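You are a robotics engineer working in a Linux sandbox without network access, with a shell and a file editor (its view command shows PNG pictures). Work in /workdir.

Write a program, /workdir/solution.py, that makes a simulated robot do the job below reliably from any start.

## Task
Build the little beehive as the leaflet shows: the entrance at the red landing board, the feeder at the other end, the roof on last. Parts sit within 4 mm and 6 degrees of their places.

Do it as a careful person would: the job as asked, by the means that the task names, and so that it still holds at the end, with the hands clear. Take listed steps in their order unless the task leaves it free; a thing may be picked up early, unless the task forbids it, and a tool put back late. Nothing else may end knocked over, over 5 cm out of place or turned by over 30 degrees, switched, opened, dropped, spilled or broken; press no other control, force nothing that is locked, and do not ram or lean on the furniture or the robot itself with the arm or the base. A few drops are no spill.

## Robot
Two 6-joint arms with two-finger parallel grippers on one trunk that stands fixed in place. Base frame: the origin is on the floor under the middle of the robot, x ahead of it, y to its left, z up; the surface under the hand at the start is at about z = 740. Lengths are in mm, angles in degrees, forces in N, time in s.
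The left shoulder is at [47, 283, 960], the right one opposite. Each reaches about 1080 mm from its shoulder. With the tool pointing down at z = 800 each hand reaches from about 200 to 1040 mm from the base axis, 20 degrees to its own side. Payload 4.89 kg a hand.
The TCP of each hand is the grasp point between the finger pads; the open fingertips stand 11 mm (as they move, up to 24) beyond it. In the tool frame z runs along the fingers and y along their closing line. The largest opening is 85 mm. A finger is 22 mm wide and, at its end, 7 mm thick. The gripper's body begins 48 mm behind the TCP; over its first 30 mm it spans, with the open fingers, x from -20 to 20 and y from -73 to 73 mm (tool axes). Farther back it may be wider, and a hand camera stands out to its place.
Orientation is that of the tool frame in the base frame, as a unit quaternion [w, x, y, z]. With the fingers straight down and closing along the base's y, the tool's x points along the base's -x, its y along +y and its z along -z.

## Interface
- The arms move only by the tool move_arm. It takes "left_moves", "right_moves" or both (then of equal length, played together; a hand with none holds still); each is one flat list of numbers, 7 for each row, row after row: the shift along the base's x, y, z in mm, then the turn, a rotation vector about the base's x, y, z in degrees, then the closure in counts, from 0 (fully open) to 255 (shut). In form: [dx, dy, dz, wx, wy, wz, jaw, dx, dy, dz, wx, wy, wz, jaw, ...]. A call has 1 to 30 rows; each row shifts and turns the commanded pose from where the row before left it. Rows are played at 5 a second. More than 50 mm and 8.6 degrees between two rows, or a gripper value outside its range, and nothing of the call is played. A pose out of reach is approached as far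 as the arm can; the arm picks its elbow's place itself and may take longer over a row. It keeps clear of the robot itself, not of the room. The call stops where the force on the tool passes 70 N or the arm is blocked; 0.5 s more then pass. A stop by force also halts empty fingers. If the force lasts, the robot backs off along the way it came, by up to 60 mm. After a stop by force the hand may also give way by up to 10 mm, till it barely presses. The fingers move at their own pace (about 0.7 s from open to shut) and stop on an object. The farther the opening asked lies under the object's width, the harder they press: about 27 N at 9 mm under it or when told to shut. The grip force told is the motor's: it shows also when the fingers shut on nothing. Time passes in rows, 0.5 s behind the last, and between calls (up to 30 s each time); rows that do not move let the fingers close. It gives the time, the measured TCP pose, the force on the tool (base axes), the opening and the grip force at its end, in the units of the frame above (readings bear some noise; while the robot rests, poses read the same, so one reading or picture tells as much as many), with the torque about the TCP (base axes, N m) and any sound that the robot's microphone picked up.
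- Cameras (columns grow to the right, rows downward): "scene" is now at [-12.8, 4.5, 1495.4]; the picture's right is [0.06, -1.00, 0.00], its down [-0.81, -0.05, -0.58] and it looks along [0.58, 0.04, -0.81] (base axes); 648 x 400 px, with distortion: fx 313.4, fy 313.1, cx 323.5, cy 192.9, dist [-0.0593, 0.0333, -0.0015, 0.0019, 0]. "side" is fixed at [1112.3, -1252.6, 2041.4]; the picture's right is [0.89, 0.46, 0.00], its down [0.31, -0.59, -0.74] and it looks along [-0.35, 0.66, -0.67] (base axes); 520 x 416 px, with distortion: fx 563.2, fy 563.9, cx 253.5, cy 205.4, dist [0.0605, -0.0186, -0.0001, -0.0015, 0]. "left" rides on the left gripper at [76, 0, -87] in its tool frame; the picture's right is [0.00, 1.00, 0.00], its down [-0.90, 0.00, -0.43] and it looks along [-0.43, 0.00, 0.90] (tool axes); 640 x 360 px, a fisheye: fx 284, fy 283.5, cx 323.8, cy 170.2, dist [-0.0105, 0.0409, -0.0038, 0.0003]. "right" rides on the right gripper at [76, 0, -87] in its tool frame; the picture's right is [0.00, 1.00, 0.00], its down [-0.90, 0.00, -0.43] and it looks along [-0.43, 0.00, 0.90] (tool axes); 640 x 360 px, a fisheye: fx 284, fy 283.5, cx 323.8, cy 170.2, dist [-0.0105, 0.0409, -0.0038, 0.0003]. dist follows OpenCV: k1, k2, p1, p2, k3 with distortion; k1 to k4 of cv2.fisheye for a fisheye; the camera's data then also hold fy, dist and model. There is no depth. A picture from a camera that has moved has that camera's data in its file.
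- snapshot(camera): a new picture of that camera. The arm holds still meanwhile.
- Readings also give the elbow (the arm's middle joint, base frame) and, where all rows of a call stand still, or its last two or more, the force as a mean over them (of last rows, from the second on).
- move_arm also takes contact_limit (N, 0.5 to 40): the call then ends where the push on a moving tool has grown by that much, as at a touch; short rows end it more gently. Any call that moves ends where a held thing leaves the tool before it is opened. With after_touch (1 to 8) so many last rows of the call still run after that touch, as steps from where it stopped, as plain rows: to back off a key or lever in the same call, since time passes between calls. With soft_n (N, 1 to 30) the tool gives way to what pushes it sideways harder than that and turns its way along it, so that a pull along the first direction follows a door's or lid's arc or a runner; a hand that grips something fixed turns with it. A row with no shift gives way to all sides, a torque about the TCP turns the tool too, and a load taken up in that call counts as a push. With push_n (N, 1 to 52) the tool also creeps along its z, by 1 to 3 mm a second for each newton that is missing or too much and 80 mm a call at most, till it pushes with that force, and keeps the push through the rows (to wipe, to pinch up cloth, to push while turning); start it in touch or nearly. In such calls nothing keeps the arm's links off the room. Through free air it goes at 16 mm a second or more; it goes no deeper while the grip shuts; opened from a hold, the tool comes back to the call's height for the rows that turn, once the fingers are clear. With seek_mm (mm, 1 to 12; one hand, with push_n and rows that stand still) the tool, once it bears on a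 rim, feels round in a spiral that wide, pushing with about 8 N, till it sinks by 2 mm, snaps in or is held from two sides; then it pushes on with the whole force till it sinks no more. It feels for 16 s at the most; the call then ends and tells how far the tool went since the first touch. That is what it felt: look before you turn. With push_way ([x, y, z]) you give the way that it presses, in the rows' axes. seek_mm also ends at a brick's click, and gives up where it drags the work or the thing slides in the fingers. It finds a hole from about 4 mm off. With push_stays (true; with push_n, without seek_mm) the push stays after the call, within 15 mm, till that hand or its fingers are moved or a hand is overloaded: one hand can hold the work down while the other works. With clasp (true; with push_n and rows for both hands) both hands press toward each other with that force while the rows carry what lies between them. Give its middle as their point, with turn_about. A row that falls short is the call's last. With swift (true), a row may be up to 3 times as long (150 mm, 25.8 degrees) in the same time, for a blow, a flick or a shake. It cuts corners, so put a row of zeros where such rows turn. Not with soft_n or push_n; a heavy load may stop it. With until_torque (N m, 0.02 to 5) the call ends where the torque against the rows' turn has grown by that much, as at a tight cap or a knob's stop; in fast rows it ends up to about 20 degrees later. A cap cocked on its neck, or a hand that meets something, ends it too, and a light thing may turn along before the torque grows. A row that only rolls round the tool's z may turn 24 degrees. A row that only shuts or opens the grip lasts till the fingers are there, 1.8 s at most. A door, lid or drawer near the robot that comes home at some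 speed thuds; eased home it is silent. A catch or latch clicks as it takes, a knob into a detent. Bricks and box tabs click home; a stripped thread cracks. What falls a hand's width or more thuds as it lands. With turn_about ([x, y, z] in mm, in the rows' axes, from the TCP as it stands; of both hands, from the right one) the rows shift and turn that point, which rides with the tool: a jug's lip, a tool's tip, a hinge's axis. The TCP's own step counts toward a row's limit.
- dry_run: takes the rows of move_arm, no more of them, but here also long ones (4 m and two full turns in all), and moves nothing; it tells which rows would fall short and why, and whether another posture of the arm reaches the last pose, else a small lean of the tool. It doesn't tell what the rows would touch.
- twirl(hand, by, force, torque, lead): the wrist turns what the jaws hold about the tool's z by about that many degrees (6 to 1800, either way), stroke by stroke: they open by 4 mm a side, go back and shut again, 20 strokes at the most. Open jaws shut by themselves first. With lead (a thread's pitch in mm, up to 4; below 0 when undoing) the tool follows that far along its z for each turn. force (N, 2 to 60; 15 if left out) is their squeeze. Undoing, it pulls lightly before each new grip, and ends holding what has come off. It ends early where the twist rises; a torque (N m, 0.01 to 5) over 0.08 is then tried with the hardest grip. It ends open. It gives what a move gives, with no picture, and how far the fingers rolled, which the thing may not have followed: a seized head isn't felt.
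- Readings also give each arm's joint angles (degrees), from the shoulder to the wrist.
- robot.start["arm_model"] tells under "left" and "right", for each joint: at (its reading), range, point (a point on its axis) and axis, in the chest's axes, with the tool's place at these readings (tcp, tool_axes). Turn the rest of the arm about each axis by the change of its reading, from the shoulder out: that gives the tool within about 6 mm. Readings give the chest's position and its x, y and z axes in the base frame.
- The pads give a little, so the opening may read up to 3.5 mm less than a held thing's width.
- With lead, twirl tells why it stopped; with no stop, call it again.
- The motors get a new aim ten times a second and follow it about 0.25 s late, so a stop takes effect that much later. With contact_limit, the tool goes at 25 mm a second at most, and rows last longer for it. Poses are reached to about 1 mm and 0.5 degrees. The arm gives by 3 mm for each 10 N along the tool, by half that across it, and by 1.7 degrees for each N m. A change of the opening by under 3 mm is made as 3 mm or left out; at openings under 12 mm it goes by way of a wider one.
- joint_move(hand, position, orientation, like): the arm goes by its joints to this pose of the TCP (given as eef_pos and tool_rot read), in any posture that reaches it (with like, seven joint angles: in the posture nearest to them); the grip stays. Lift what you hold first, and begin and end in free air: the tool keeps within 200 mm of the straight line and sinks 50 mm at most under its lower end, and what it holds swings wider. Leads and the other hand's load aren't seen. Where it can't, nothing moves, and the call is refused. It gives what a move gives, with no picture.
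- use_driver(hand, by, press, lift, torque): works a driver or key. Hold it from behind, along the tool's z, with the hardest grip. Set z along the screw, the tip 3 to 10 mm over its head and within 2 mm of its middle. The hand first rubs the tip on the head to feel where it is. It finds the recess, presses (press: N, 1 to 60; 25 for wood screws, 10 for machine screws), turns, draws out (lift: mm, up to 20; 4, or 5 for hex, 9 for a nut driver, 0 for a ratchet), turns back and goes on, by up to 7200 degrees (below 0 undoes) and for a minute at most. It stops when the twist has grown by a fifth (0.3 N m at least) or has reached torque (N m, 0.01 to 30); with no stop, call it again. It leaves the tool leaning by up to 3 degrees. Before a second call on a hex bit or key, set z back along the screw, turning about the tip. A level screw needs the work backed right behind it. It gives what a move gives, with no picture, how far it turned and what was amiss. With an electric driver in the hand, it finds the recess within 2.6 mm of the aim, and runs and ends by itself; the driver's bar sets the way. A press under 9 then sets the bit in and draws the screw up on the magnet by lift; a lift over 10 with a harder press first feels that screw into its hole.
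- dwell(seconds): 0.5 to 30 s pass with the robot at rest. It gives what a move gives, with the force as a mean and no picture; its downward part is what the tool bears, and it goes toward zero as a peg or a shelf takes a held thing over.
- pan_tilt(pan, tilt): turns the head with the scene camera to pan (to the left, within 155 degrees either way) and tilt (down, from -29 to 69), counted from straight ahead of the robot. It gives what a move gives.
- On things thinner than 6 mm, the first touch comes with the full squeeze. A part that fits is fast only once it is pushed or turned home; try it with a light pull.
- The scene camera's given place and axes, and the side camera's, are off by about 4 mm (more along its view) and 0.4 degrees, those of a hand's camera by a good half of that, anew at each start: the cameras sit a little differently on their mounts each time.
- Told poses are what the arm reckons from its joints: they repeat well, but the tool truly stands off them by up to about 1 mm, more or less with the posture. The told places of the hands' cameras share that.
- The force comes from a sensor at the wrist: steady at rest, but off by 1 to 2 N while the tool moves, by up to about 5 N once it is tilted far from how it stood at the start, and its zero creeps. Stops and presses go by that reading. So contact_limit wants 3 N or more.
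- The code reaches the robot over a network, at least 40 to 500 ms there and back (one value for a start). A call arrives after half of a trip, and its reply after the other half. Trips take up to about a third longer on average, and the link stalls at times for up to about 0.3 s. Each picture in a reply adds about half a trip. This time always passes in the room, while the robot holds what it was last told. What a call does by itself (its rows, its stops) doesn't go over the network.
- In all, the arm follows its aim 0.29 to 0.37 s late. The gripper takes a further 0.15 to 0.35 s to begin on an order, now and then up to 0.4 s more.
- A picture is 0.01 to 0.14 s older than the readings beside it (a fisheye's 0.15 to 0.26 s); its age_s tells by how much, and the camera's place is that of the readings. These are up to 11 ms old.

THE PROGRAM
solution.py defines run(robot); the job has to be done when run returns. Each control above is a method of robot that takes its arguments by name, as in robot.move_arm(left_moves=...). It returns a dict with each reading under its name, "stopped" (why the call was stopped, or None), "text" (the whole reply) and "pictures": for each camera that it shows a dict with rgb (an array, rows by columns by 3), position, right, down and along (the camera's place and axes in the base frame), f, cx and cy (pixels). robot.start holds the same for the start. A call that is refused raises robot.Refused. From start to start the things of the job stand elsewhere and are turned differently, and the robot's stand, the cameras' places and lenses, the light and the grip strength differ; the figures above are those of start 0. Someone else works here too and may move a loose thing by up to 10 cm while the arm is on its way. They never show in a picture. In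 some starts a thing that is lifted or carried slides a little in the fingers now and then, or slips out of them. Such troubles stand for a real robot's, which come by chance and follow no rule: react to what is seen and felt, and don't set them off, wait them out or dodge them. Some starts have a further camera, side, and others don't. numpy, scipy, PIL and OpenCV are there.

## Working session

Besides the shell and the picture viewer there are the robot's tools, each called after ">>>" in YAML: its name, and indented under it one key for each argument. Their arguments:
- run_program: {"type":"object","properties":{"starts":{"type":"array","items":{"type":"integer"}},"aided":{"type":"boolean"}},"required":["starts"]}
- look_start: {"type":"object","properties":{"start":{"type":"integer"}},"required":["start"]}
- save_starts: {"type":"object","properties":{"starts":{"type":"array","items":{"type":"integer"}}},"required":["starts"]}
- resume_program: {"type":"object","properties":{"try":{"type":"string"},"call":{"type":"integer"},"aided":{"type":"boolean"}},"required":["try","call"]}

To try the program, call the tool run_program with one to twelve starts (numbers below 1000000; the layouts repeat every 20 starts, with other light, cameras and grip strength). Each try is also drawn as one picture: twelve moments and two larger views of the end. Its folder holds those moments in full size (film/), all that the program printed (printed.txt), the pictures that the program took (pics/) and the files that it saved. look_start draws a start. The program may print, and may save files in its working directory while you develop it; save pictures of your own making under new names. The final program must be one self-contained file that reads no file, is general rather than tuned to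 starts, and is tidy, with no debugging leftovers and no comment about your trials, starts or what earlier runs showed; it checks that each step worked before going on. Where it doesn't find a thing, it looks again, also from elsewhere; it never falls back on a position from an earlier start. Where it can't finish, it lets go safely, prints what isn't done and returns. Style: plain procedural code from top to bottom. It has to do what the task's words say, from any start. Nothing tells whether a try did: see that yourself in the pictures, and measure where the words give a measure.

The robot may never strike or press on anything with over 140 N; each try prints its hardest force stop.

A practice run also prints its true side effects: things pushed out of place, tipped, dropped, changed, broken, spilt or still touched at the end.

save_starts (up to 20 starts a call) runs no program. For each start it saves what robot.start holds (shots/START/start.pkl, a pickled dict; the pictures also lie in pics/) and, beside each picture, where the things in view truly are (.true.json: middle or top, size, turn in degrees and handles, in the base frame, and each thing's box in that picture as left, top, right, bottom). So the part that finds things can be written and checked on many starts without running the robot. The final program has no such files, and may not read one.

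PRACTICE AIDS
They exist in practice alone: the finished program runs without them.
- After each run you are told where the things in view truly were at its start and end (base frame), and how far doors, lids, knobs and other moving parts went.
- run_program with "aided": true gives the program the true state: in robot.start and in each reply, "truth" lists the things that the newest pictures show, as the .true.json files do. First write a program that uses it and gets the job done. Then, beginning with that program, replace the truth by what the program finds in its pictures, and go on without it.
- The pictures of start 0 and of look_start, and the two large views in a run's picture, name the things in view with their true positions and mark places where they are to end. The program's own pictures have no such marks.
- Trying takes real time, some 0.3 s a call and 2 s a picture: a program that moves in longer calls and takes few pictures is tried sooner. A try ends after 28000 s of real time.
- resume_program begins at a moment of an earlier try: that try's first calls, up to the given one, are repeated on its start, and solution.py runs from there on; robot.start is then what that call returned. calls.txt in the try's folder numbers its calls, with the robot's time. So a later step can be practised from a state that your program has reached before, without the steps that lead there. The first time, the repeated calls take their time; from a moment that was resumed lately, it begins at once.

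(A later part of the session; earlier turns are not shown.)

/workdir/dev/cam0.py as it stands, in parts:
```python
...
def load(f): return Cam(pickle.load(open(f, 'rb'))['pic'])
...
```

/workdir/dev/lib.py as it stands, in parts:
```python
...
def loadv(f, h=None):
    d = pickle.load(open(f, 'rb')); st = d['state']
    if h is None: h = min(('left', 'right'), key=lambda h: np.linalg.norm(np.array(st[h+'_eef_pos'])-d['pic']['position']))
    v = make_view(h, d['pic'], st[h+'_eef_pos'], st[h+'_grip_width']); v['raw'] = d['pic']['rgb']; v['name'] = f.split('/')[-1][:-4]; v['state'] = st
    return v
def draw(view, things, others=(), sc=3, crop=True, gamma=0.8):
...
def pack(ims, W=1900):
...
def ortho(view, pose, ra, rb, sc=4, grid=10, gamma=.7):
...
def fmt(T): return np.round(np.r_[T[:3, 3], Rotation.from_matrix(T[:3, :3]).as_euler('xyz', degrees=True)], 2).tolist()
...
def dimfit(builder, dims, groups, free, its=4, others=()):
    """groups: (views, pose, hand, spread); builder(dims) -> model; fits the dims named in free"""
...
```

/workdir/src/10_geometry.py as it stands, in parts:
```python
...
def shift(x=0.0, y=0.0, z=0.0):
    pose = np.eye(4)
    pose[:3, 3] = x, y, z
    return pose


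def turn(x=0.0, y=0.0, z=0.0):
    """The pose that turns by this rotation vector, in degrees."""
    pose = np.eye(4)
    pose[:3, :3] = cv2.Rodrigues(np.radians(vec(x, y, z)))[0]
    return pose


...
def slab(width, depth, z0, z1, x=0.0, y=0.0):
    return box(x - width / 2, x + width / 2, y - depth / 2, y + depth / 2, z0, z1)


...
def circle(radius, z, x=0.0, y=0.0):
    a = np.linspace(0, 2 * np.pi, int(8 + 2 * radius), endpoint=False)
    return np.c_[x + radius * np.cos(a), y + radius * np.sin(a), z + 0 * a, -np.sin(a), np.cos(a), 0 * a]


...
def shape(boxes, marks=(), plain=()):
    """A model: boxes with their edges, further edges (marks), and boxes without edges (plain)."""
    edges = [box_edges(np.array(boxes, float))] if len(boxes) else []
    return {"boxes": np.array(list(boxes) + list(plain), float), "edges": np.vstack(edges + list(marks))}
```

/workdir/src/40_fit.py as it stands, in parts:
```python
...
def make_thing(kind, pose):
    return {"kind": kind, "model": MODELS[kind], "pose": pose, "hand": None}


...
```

View /workdir/v/a.png

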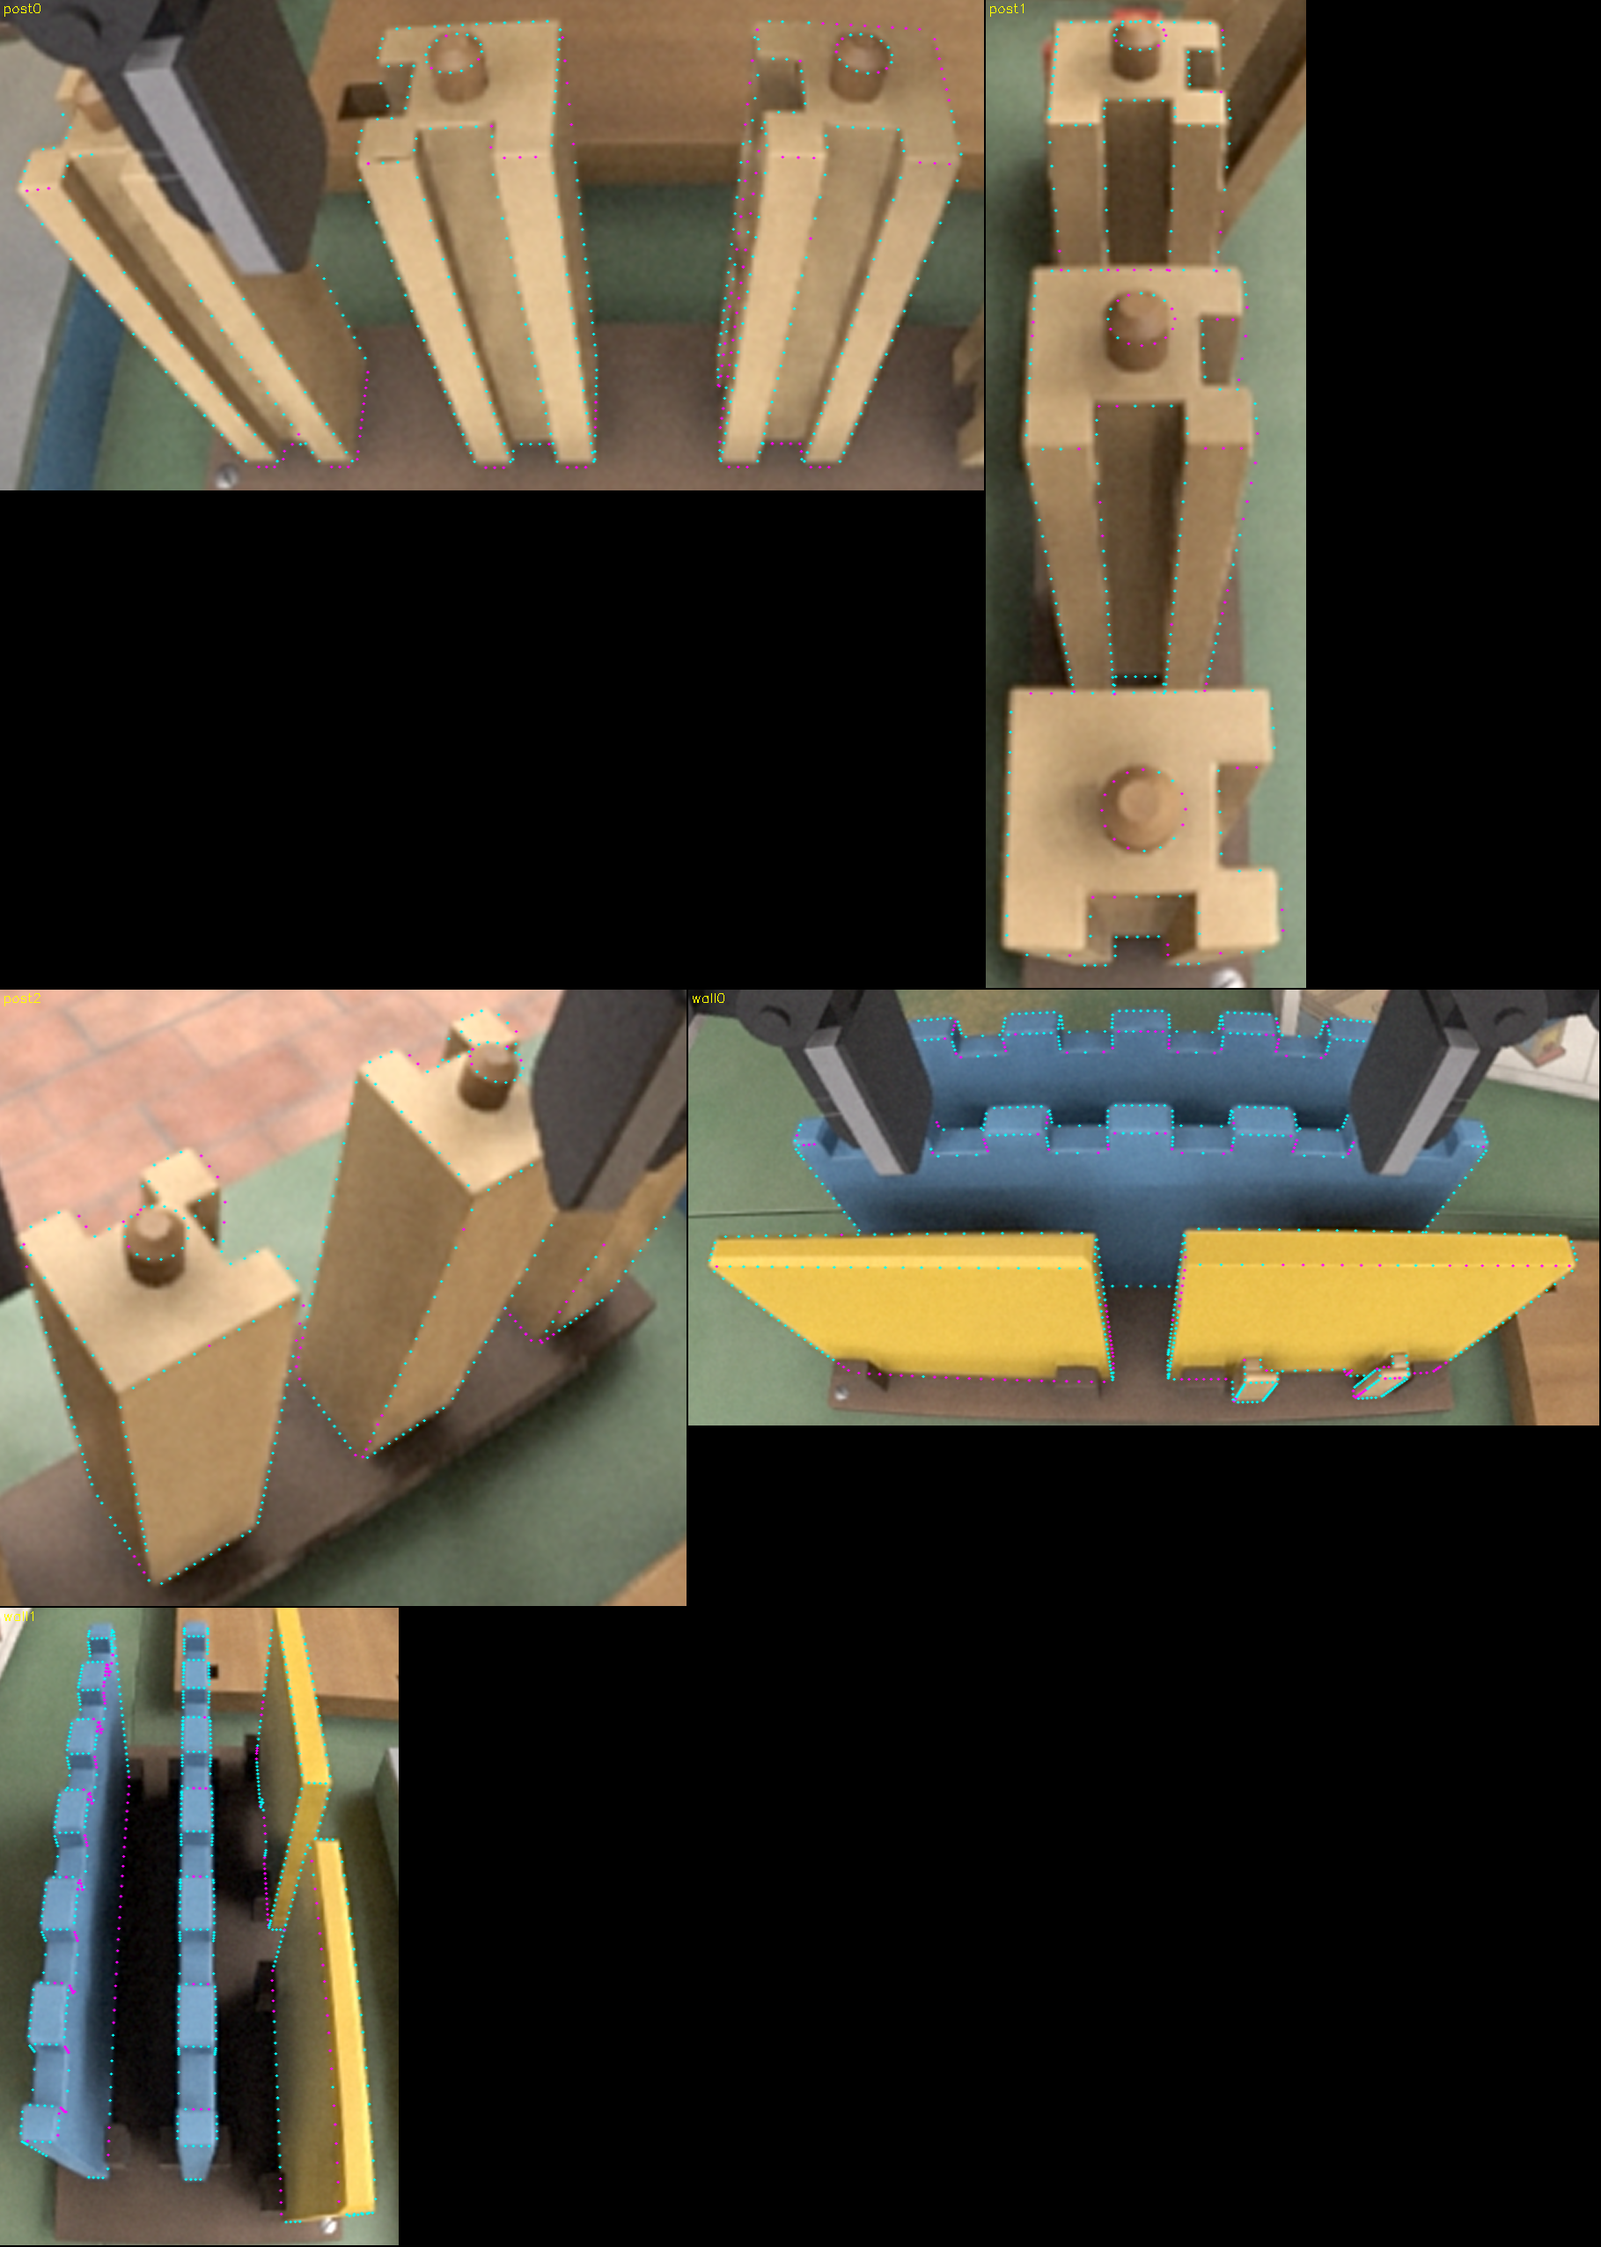

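```bash
cd /workdir; cat > dev/t4.py <<'EOF'
exec(open('/workdir/dev/lib.py').read())
MOUNT.update(pickle.load(open('dev/mount16.pkl','rb')))
R='runs/005_start16/'
L=lambda *n:[loadv(R+k+'.pkl') for k in n]
ims=[]
def slide(d):
    return shape([slab(50,d['t'],0,46),box(-d['w']/2,d['w']/2,d['t']/2-22,-d['t']/2,d['z0'],d['z1'])])
D=dict(t=4,w=12,z0=26,z1=45.9)
Vs=L('slide0','slide1','slide2','slide3')
hold={'kind':'h','model':shape([slab(50,6,-20,20,0,-5.5),slab(50,6,-20,20,0,5.5)]),'pose':shift(370,-77,758),'hand':None}
T=dimfit(slide,D,[(Vs,shift(370,-77,758),None,(1,1,1,2,.5,1))],list(D),others=[hold])
ims+=[draw(v,T,[hold],sc=5) for v in Vs]
ims+=[ortho(Vs[3],shift(370,-86,758)@turn(x=90),(-35,35),(-20,50),6,5)]
def crown(d):
    t,H,r=d['t'],24,d['r']
    return shape([slab(264,162,0,t)]+[slab(264,r,t,H,0,s*(81-r/2)) for s in(-1,1)]+[slab(r,162,t,H,s*(132-r/2)) for s in(-1,1)]+[slab(d['bw'],150,t,H,s*d['bx']) for s in(-1,1)],[circle(d['c'],t)]+[circle(d['h'],t,i*118,j*67) for i,j in CORNERS])
D=dict(t=6,r=8,bw=12,bx=48,c=15,h=5)
Vc=L('crown0','crown1','crown2')
T=dimfit(crown,D,[(Vc,shift(403,-330,740)@turn(z=-94),None,(1,1,.5,.1,.1,1))],list(D))
ims+=[draw(v,T,sc=2.2) for v in Vc[:2]]
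def frame(d):
    return shape([slab(144,16,92-d['t'],92),slab(d['w'],12,0,6)]+[slab(7,16,6,92-d['t'],s*(d['w']/2-3.5)) for s in(-1,1)],plain=[slab(89,2,6,83)])
D=dict(t=9,w=103)
Vf=L('rack0','rack1')
T=dimfit(frame,D,[(Vf,shift(602,y,754),None,(1,1,1,.5,.3,1)) for y in(-261,-297,-333,-369,-405)],list(D))
fe=make_thing('feeder',shift(602,-225,752)); print(fit(fe,Vf,(1,1,1,.5,.3,1),T),fmt(fe['pose']))
ims+=[draw(v,T+[fe],sc=2.2) for v in Vf[:2]]
cv2.imwrite('v/a.png',pack(ims))
ims=[ortho(v,shift(0,0,z)@turn(z=-90),(-500,-130),(260,520),2.4) for v,z in zip(L('roof1','roof2'),(775,775))]
ims+=[ortho(v,shift(0,0,z)@turn(z=-90),(110,200),(290,380),4,5) for v,z in zip(Vs,(762,)*4)]
cv2.imwrite('v/b.png',pack(ims))
EOF
python3 dev/t4.py
```

```text
{'t': '5.41+-0.08', 'w': '14.00+-0.09', 'z0': '26.66+-0.11', 'z1': '45.40+-0.10'}
  pose [369.6, -76.79, 758.62, 1.83, -0.55, -0.14]
{'t': '8.04+-0.09', 'r': '7.91+-0.04', 'bw': '13.75+-0.08', 'bx': '51.99+-0.04', 'c': '15.22+-0.05', 'h': '5.34+-0.06'}
  pose [402.79, -329.52, 740.17, 0.01, 0.16, -94.05]
{'t': '8.47+-0.10', 'w': '101.73+-0.16'}
  pose [601.39, -259.82, 754.41, 0.47, 0.09, -0.14]
  pose [601.28, -301.71, 754.68, -3.41, 0.07, -0.07]
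  pose [601.43, -337.54, 754.35, -3.31, 0.04, -0.1]
  pose [601.58, -367.69, 753.32, 0.6, -0.03, -0.15]
  pose [602.48, -405.02, 753.14, -0.17, -0.43, 0.13]
0.4166668054962538 [601.28, -225.53, 752.27, -0.48, 0.22, -0.06]
```

View /workdir/v/a.png

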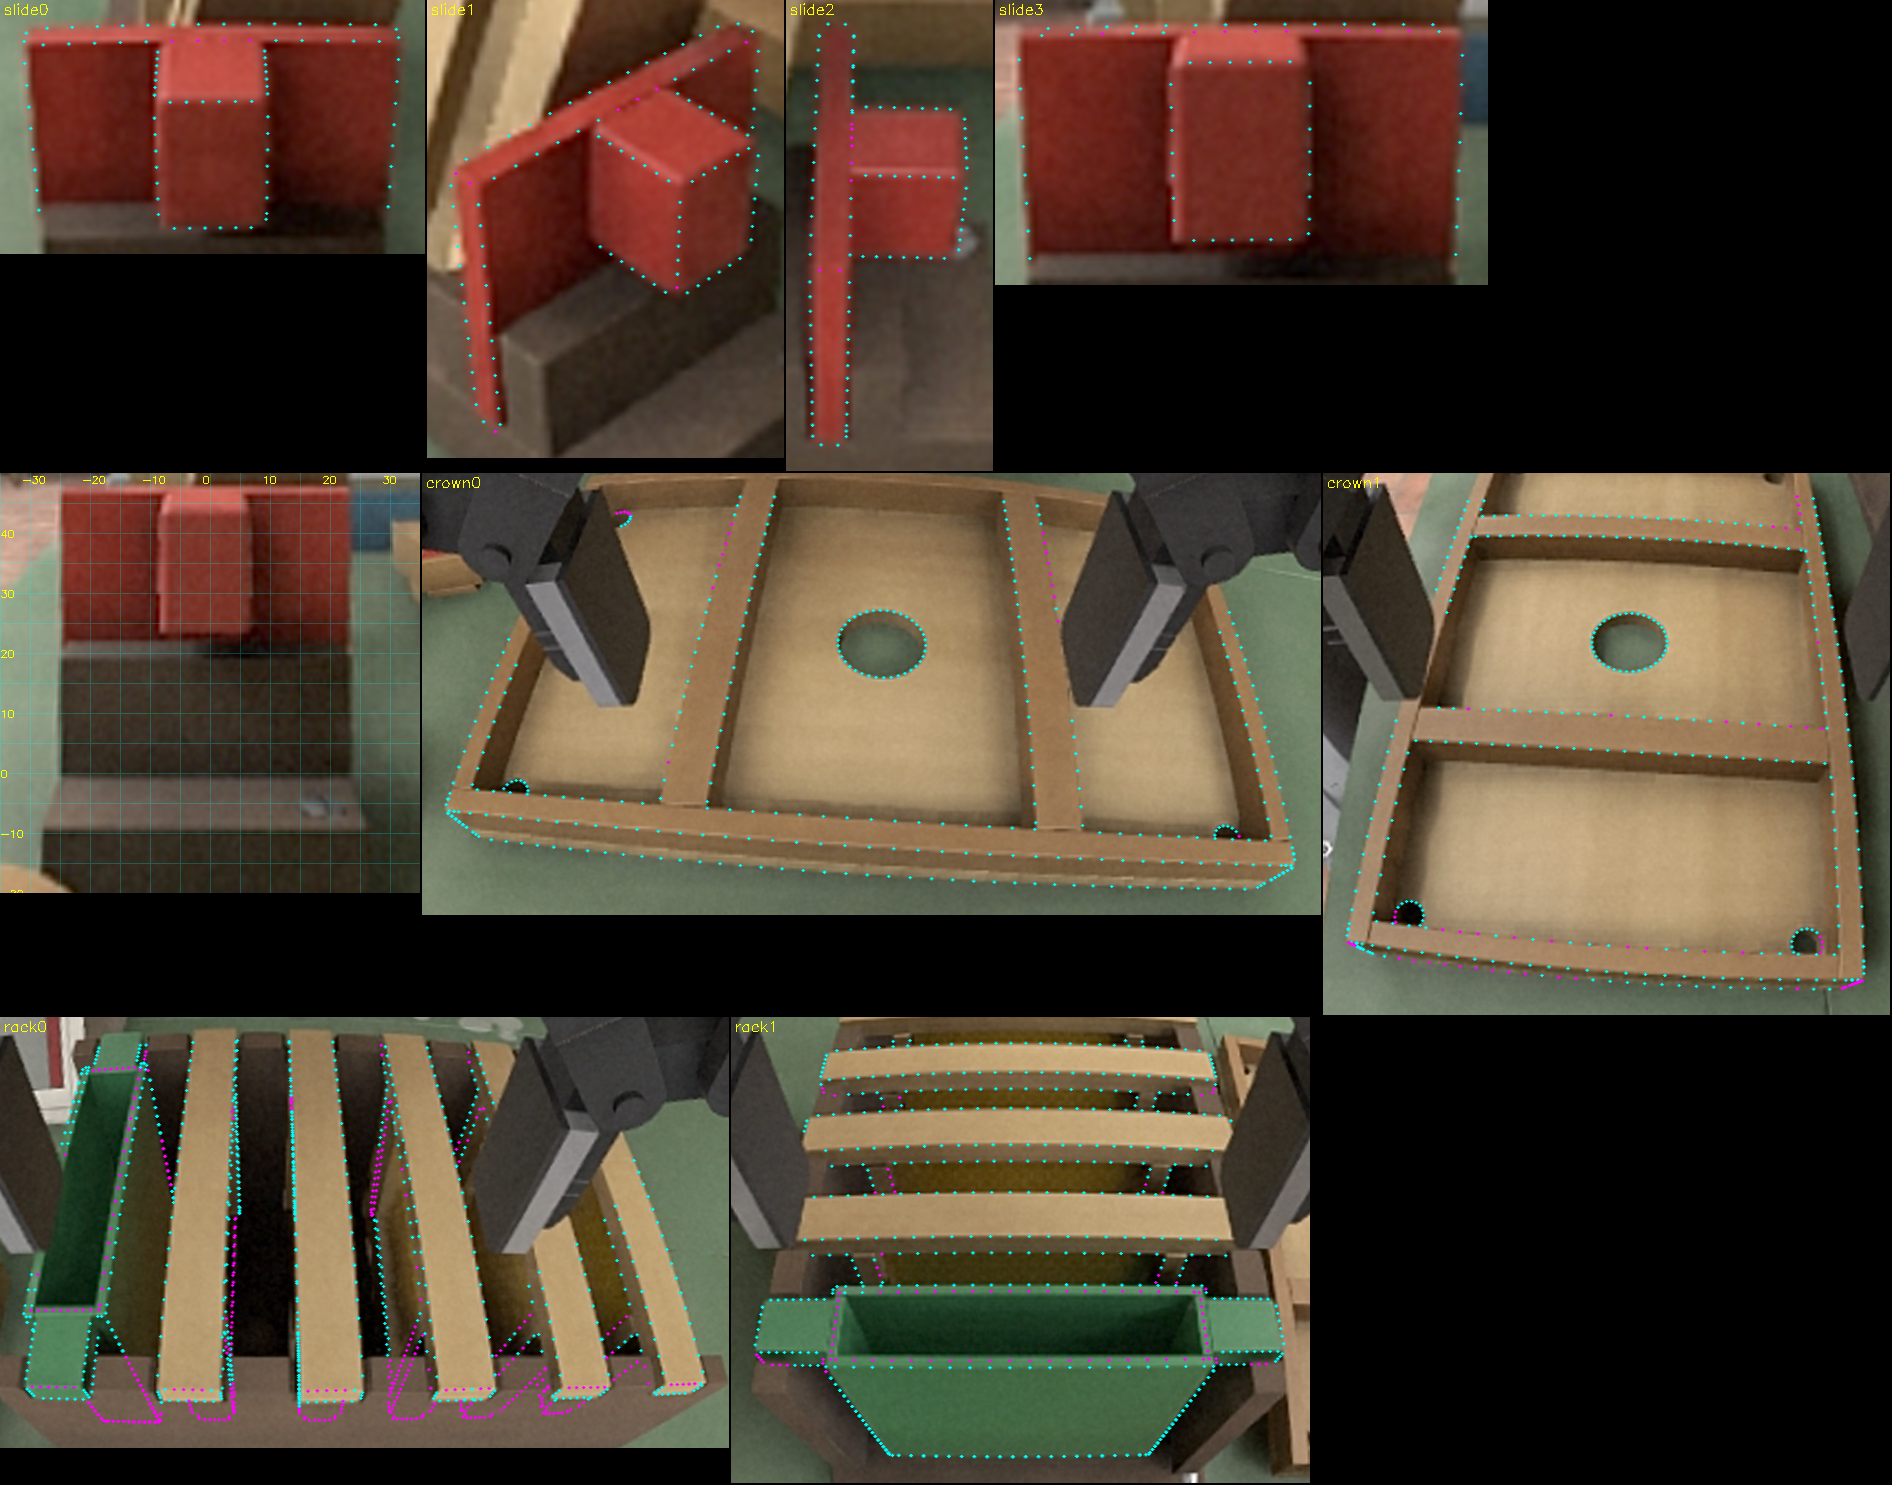

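View /workdir/v/b.png

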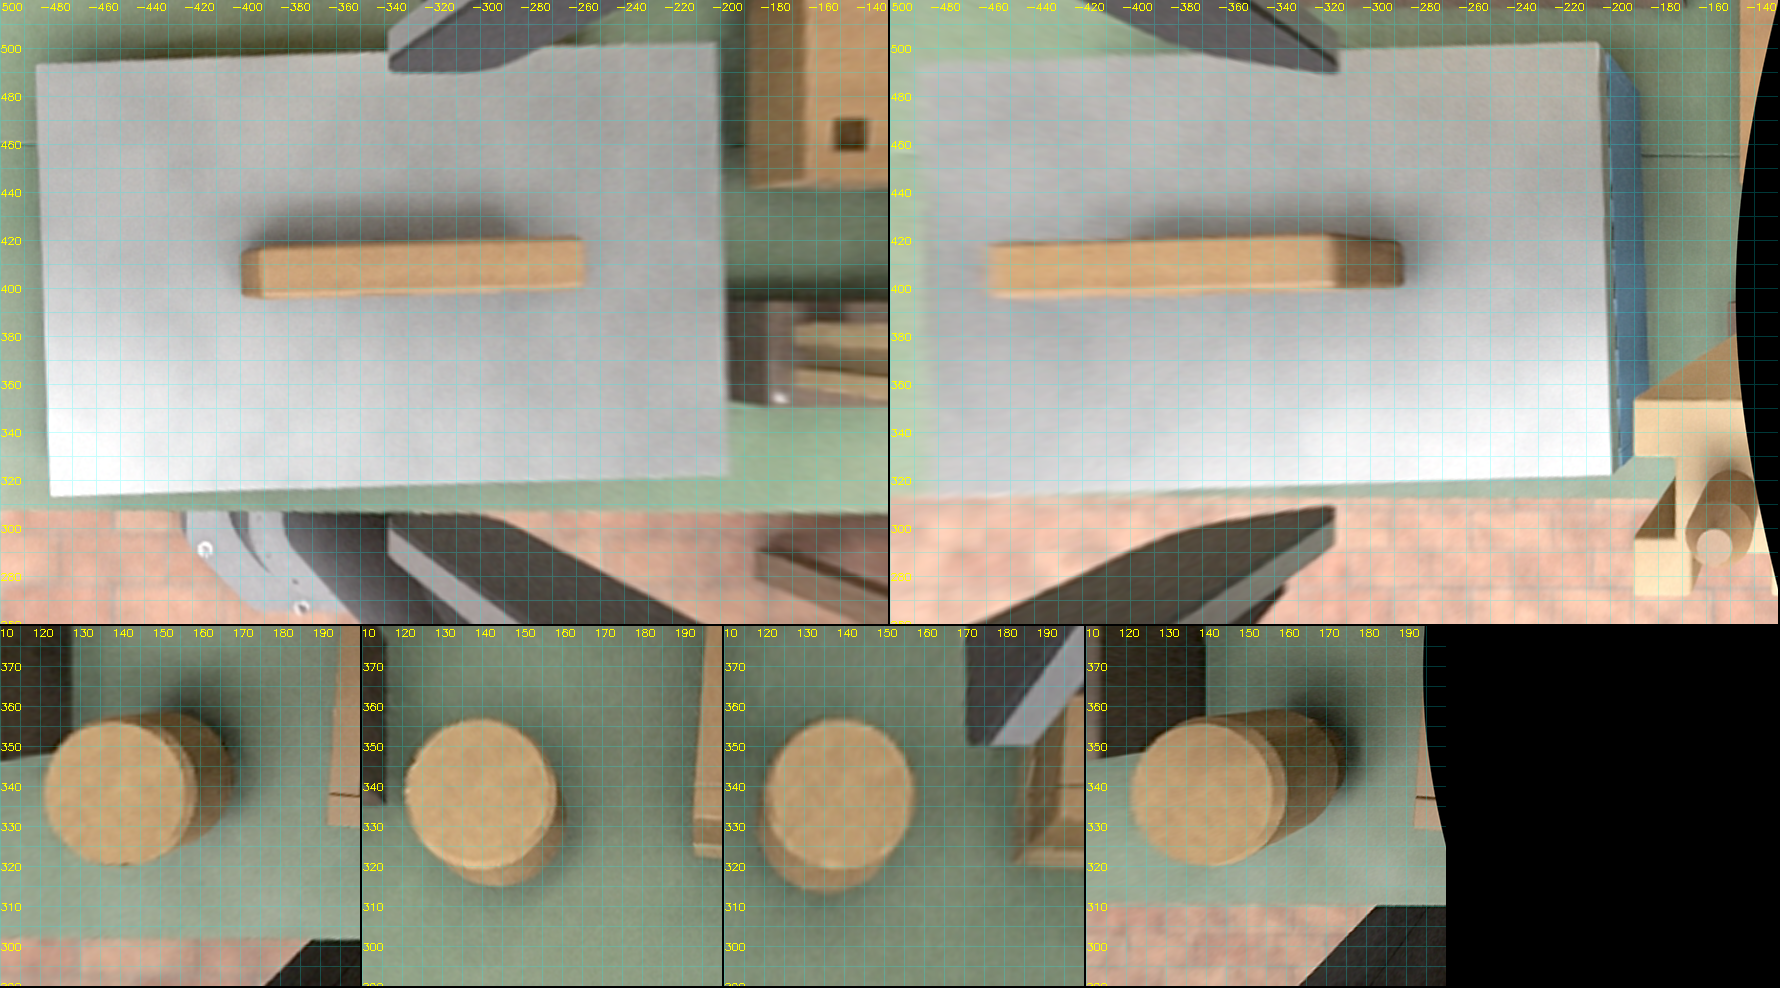

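```bash
cd /workdir; ls; ls src dev runs; wc -l src/*; cat src/00_head.py src/10_geometry.py src/20_models.py
```

```text
dev
pics
runs
shots
solution.py
src
start0
v
dev:
base0.py
cam0.py
lib.py
mont.py
mount16.pkl
t1.py
t2.py
t3.py
t4.py

runs:
002_start0
003_start0
004_start5
005_start16
006_start16

src:
00_head.py
10_geometry.py
20_models.py
30_camera.py
40_fit.py
   12 src/00_head.py
  130 src/10_geometry.py
   66 src/20_models.py
   61 src/30_camera.py
  161 src/40_fit.py
  430 total
"""Builds the little beehive of the leaflet.

The robot surveys the bench with its hand cameras, calibrates them on the floor board and
then fits the parts in the leaflet's order. Each part is found by its colour and outline,
measured again in the fingers, lowered under a force limit and checked in a picture.
Poses are 4 x 4 matrices in the base frame; lengths are in mm, angles in degrees.
"""
import cv2
import numpy as np
from scipy.spatial.transform import Rotation


# ---------------------------------------------------------------- geometry

def vec(*values):
    return np.array(values, float)


def unit(v):
    return v / np.linalg.norm(v)


def shift(x=0.0, y=0.0, z=0.0):
    pose = np.eye(4)
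    pose[:3, 3] = x, y, z
    return pose


def turn(x=0.0, y=0.0, z=0.0):
    """The pose that turns by this rotation vector, in degrees."""
    pose = np.eye(4)
    pose[:3, :3] = cv2.Rodrigues(np.radians(vec(x, y, z)))[0]
    return pose


def inv(pose):
    return np.linalg.inv(pose)


def apply(pose, points):
    return np.asarray(points, float) @ pose[:3, :3].T + pose[:3, 3]


def nudge(step):
    """The pose of a small step: three shifts in mm, three turns in degrees."""
    return shift(*step[:3]) @ turn(*step[3:])


def step_of(pose):
    return np.r_[pose[:3, 3], Rotation.from_matrix(pose[:3, :3]).as_rotvec(degrees=True)]


def yaw_of(pose):
    return np.degrees(np.arctan2(pose[1, 0], pose[0, 0]))


def lean_of(pose):
    return np.degrees(np.arccos(np.clip(pose[2, 2], -1, 1)))


def upright(pose):
    return shift(*pose[:3, 3]) @ turn(z=yaw_of(pose))


def wrap(angle):
    return (angle + 180) % 360 - 180


def box(x0, x1, y0, y1, z0, z1):
    return [sorted((x0, x1)), sorted((y0, y1)), sorted((z0, z1))]


def slab(width, depth, z0, z1, x=0.0, y=0.0):
    return box(x - width / 2, x + width / 2, y - depth / 2, y + depth / 2, z0, z1)


def depth_outside(boxes, points):
    """How far each point lies from the nearest box; below 0 inside one."""
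    gap = np.maximum(boxes[:, :, 0] - points[:, None], points[:, None] - boxes[:, :, 1])
    return (np.linalg.norm(np.maximum(gap, 0), axis=2) + np.minimum(gap.max(2), 0)).min(1)


def blocked(boxes, eye, points):
    """Which of the sight lines from the eye to the points pass through a box."""
    ray = points - eye
    length = np.linalg.norm(ray, axis=1, keepdims=True)
    ray = ray / length
    ray[np.abs(ray) < 1e-9] = 1e-9
    near = (boxes[:, :, 0] + 0.1 - eye) / ray[:, None]
    far = (boxes[:, :, 1] - 0.1 - eye) / ray[:, None]
    enter = np.maximum(np.minimum(near, far).max(2), 0)
    leave = np.minimum(np.maximum(near, far).min(2), length)
    return (enter < leave).any(1)


def line(a, b, spacing=2.5):
    """Rows of point and direction along a straight edge."""
    a, b = vec(*a), vec(*b)
    length = np.linalg.norm(b - a)
    count = int(np.clip(round(length / spacing), 1, 8 + length / 8))
    along = (np.arange(count) + 0.5) / count
    if length > 6:
        along = (1 + along * (length - 2)) / length
    return np.c_[a + along[:, None] * (b - a), np.tile((b - a) / length, (count, 1))]


def outline(width, depth, z, x=0.0, y=0.0, spacing=2.5):
    corners = [(x + i * width / 2, y + j * depth / 2, z) for i, j in ((1, 1), (-1, 1), (-1, -1), (1, -1))]
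    return np.vstack([line(corners[i - 1], corners[i], spacing) for i in range(4)])


def circle(radius, z, x=0.0, y=0.0):
    a = np.linspace(0, 2 * np.pi, int(8 + 2 * radius), endpoint=False)
    return np.c_[x + radius * np.cos(a), y + radius * np.sin(a), z + 0 * a, -np.sin(a), np.cos(a), 0 * a]


def box_edges(boxes):
    """Samples of the convex edges of a union of boxes."""
    found = []
    for limits in boxes:
        for axis in range(3):
            a, b = (axis + 1) % 3, (axis + 2) % 3
            for i, j in ((0, 0), (0, 1), (1, 0), (1, 1)):
                ends = limits.T.copy()
                ends[:, a], ends[:, b] = limits[a, i], limits[b, j]
                edge = line(*ends)
                filled = 0
                for da, db in ((1, 1), (1, -1), (-1, 1), (-1, -1)):
                    probe = edge[:, :3].copy()
                    probe[:, a] += 0.2 * da
                    probe[:, b] += 0.2 * db
                    filled = filled + (depth_outside(boxes, probe) <= 0)
                found.append(edge[filled == 1])
    return np.vstack(found)


def shape(boxes, marks=(), plain=()):
    """A model: boxes with their edges, further edges (marks), and boxes without edges (plain)."""
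    edges = [box_edges(np.array(boxes, float))] if len(boxes) else []
    return {"boxes": np.array(list(boxes) + list(plain), float), "edges": np.vstack(edges + list(marks))}


# ---------------------------------------------------------------- the kit and the hand
# The hive's frame lies on the floor board, midway between the mortises, x toward the entrance.
# Each part's frame lies at the middle of its foot, x along its length and z up.

HALF_LENGTH, HALF_WIDTH = 118.0, 67.0  # from the hive's middle to a post's
WALL_HEIGHT = 110.0
NOTCHES = (-90.0, -54.0, -18.0, 18.0, 54.0, 90.0)
NOTCH_DEPTH = 9.0
CORNERS = ((1, 1), (-1, 1), (-1, -1), (1, -1))
MORTISES = [outline(14.6, 14.6, 0, i * HALF_LENGTH, j * HALF_WIDTH, 1.5) for i, j in CORNERS]

MODELS = {
    "floor": shape([], MORTISES + [outline(305.5, 174, 0, 14.75), outline(26.5, 169, 0, 153.1)],
                   [slab(305.5, 174, -24, 0, 14.75)]),
    "post": shape([box(-7, 14, -7, 14, 0, 110), box(-14, -7, 5.5, 14, 0, 110), box(5.5, 14, -14, -7, 0, 110),
                   box(-14, -5.5, -14, -5.5, 0, 110)], plain=[slab(14, 14, -14, 0), slab(8, 8, 110, 121)]),
    "side wall": shape([slab(219, 10, 0, WALL_HEIGHT - NOTCH_DEPTH)]
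                       + [slab(18, 10, 0, WALL_HEIGHT, x) for x in (-72, -36, 0, 36, 72)]
                       + [box(s * 99, s * 109.5, -5, 5, 0, WALL_HEIGHT) for s in (-1, 1)]),
    "plain wall": shape([slab(117, 10, 0, WALL_HEIGHT)]),
    "entrance wall": shape([slab(117, 10, 11, WALL_HEIGHT)]
                           + [box(s * 17, s * 58.5, -5, 5, 0, 11) for s in (-1, 1)]
                           + [box(s * 20, s * 32, -15, -10.5, 0, 32) for s in (-1, 1)]
                           + [box(s * 26, s * 32, -10.5, -5, 0, 32) for s in (-1, 1)]),
    "slide": shape([slab(50, 4, 0, 46), box(-6, 6, -20, -2, 26, 46)]),
    "feeder": shape([slab(103, 2, 0, 94, 0, s * 11) for s in (-1, 1)] + [slab(2, 24, 0, 94, s * 50.5) for s in (-1, 1)]
                    + [slab(103, 24, 0, 2)] + [box(s * 51.5, s * 72, -8, 8, 85, 94) for s in (-1, 1)]),
    "frame": shape([slab(144, 16, 83, 92), slab(103, 12, 0, 6)] + [slab(7, 16, 6, 83, s * 48) for s in (-1, 1)],
                   plain=[slab(89, 2, 6, 83)]),
    "crown board": shape([slab(264, 162, 0, 6)] + [slab(264, 8, 6, 24, 0, s * 77) for s in (-1, 1)]
                         + [slab(8, 162, 6, 24, s * 128) for s in (-1, 1)]
                         + [slab(12, 146, 6, 24, s * 48) for s in (-1, 1)], [circle(15, 6)]),
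    "cork": shape([], [circle(18, 22)], [slab(26, 26, 0, 22)]),
    "roof": shape([slab(290, 190, 0, 34), slab(110, 16, 34, 56)]),
}

HAND_BODY = [box(-20, 20, -40, 40, -95, -48), box(-38, 38, -38, 38, -290, -82), box(-57, -30, -20, 20, -114, -70)]
HAND_CAMERA = [box(58, 94, -16, 16, -106, -72), box(30, 70, -12, 12, -114, -94)]


def tip_reach(opening):
    """How far the fingertips stand beyond the TCP at this opening."""
    swing = 5.8 + opening / 2
    return -32.6 + np.sqrt(57.0 ** 2 - (swing - 12.0) ** 2)


def finger_boxes(opening):
    half, tip = opening / 2, tip_reach(opening)
    boxes = []
    for s in (-1, 1):
        boxes += [box(-11, 11, s * half, s * (half + 7.5), tip - 37.5, tip),
                  box(-11, 11, s * half, s * (half + 14), tip - 50, tip - 6.5),
                  box(-14, 14, s * half, s * (half + 32), tip - 55, tip - 39)]
        for part in np.linspace(0, 0.75, 4):
            inner = half * (1 - part - 0.25)
            outer = (half + 32) + (part + 0.25) * (max(half + 32, 66) - half - 32)
            low = tip - 52
            boxes.append(box(-20, 20, s * inner, s * outer, low + (-75 - low) * (part + 0.25), low + (-75 - low) * part))
    return boxes


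def pad_model(opening):
    half, tip = opening / 2, tip_reach(opening)
    return shape([box(-11, 11, s * half, s * (half + 7.5), tip - 37.5, tip) for s in (-1, 1)])
```

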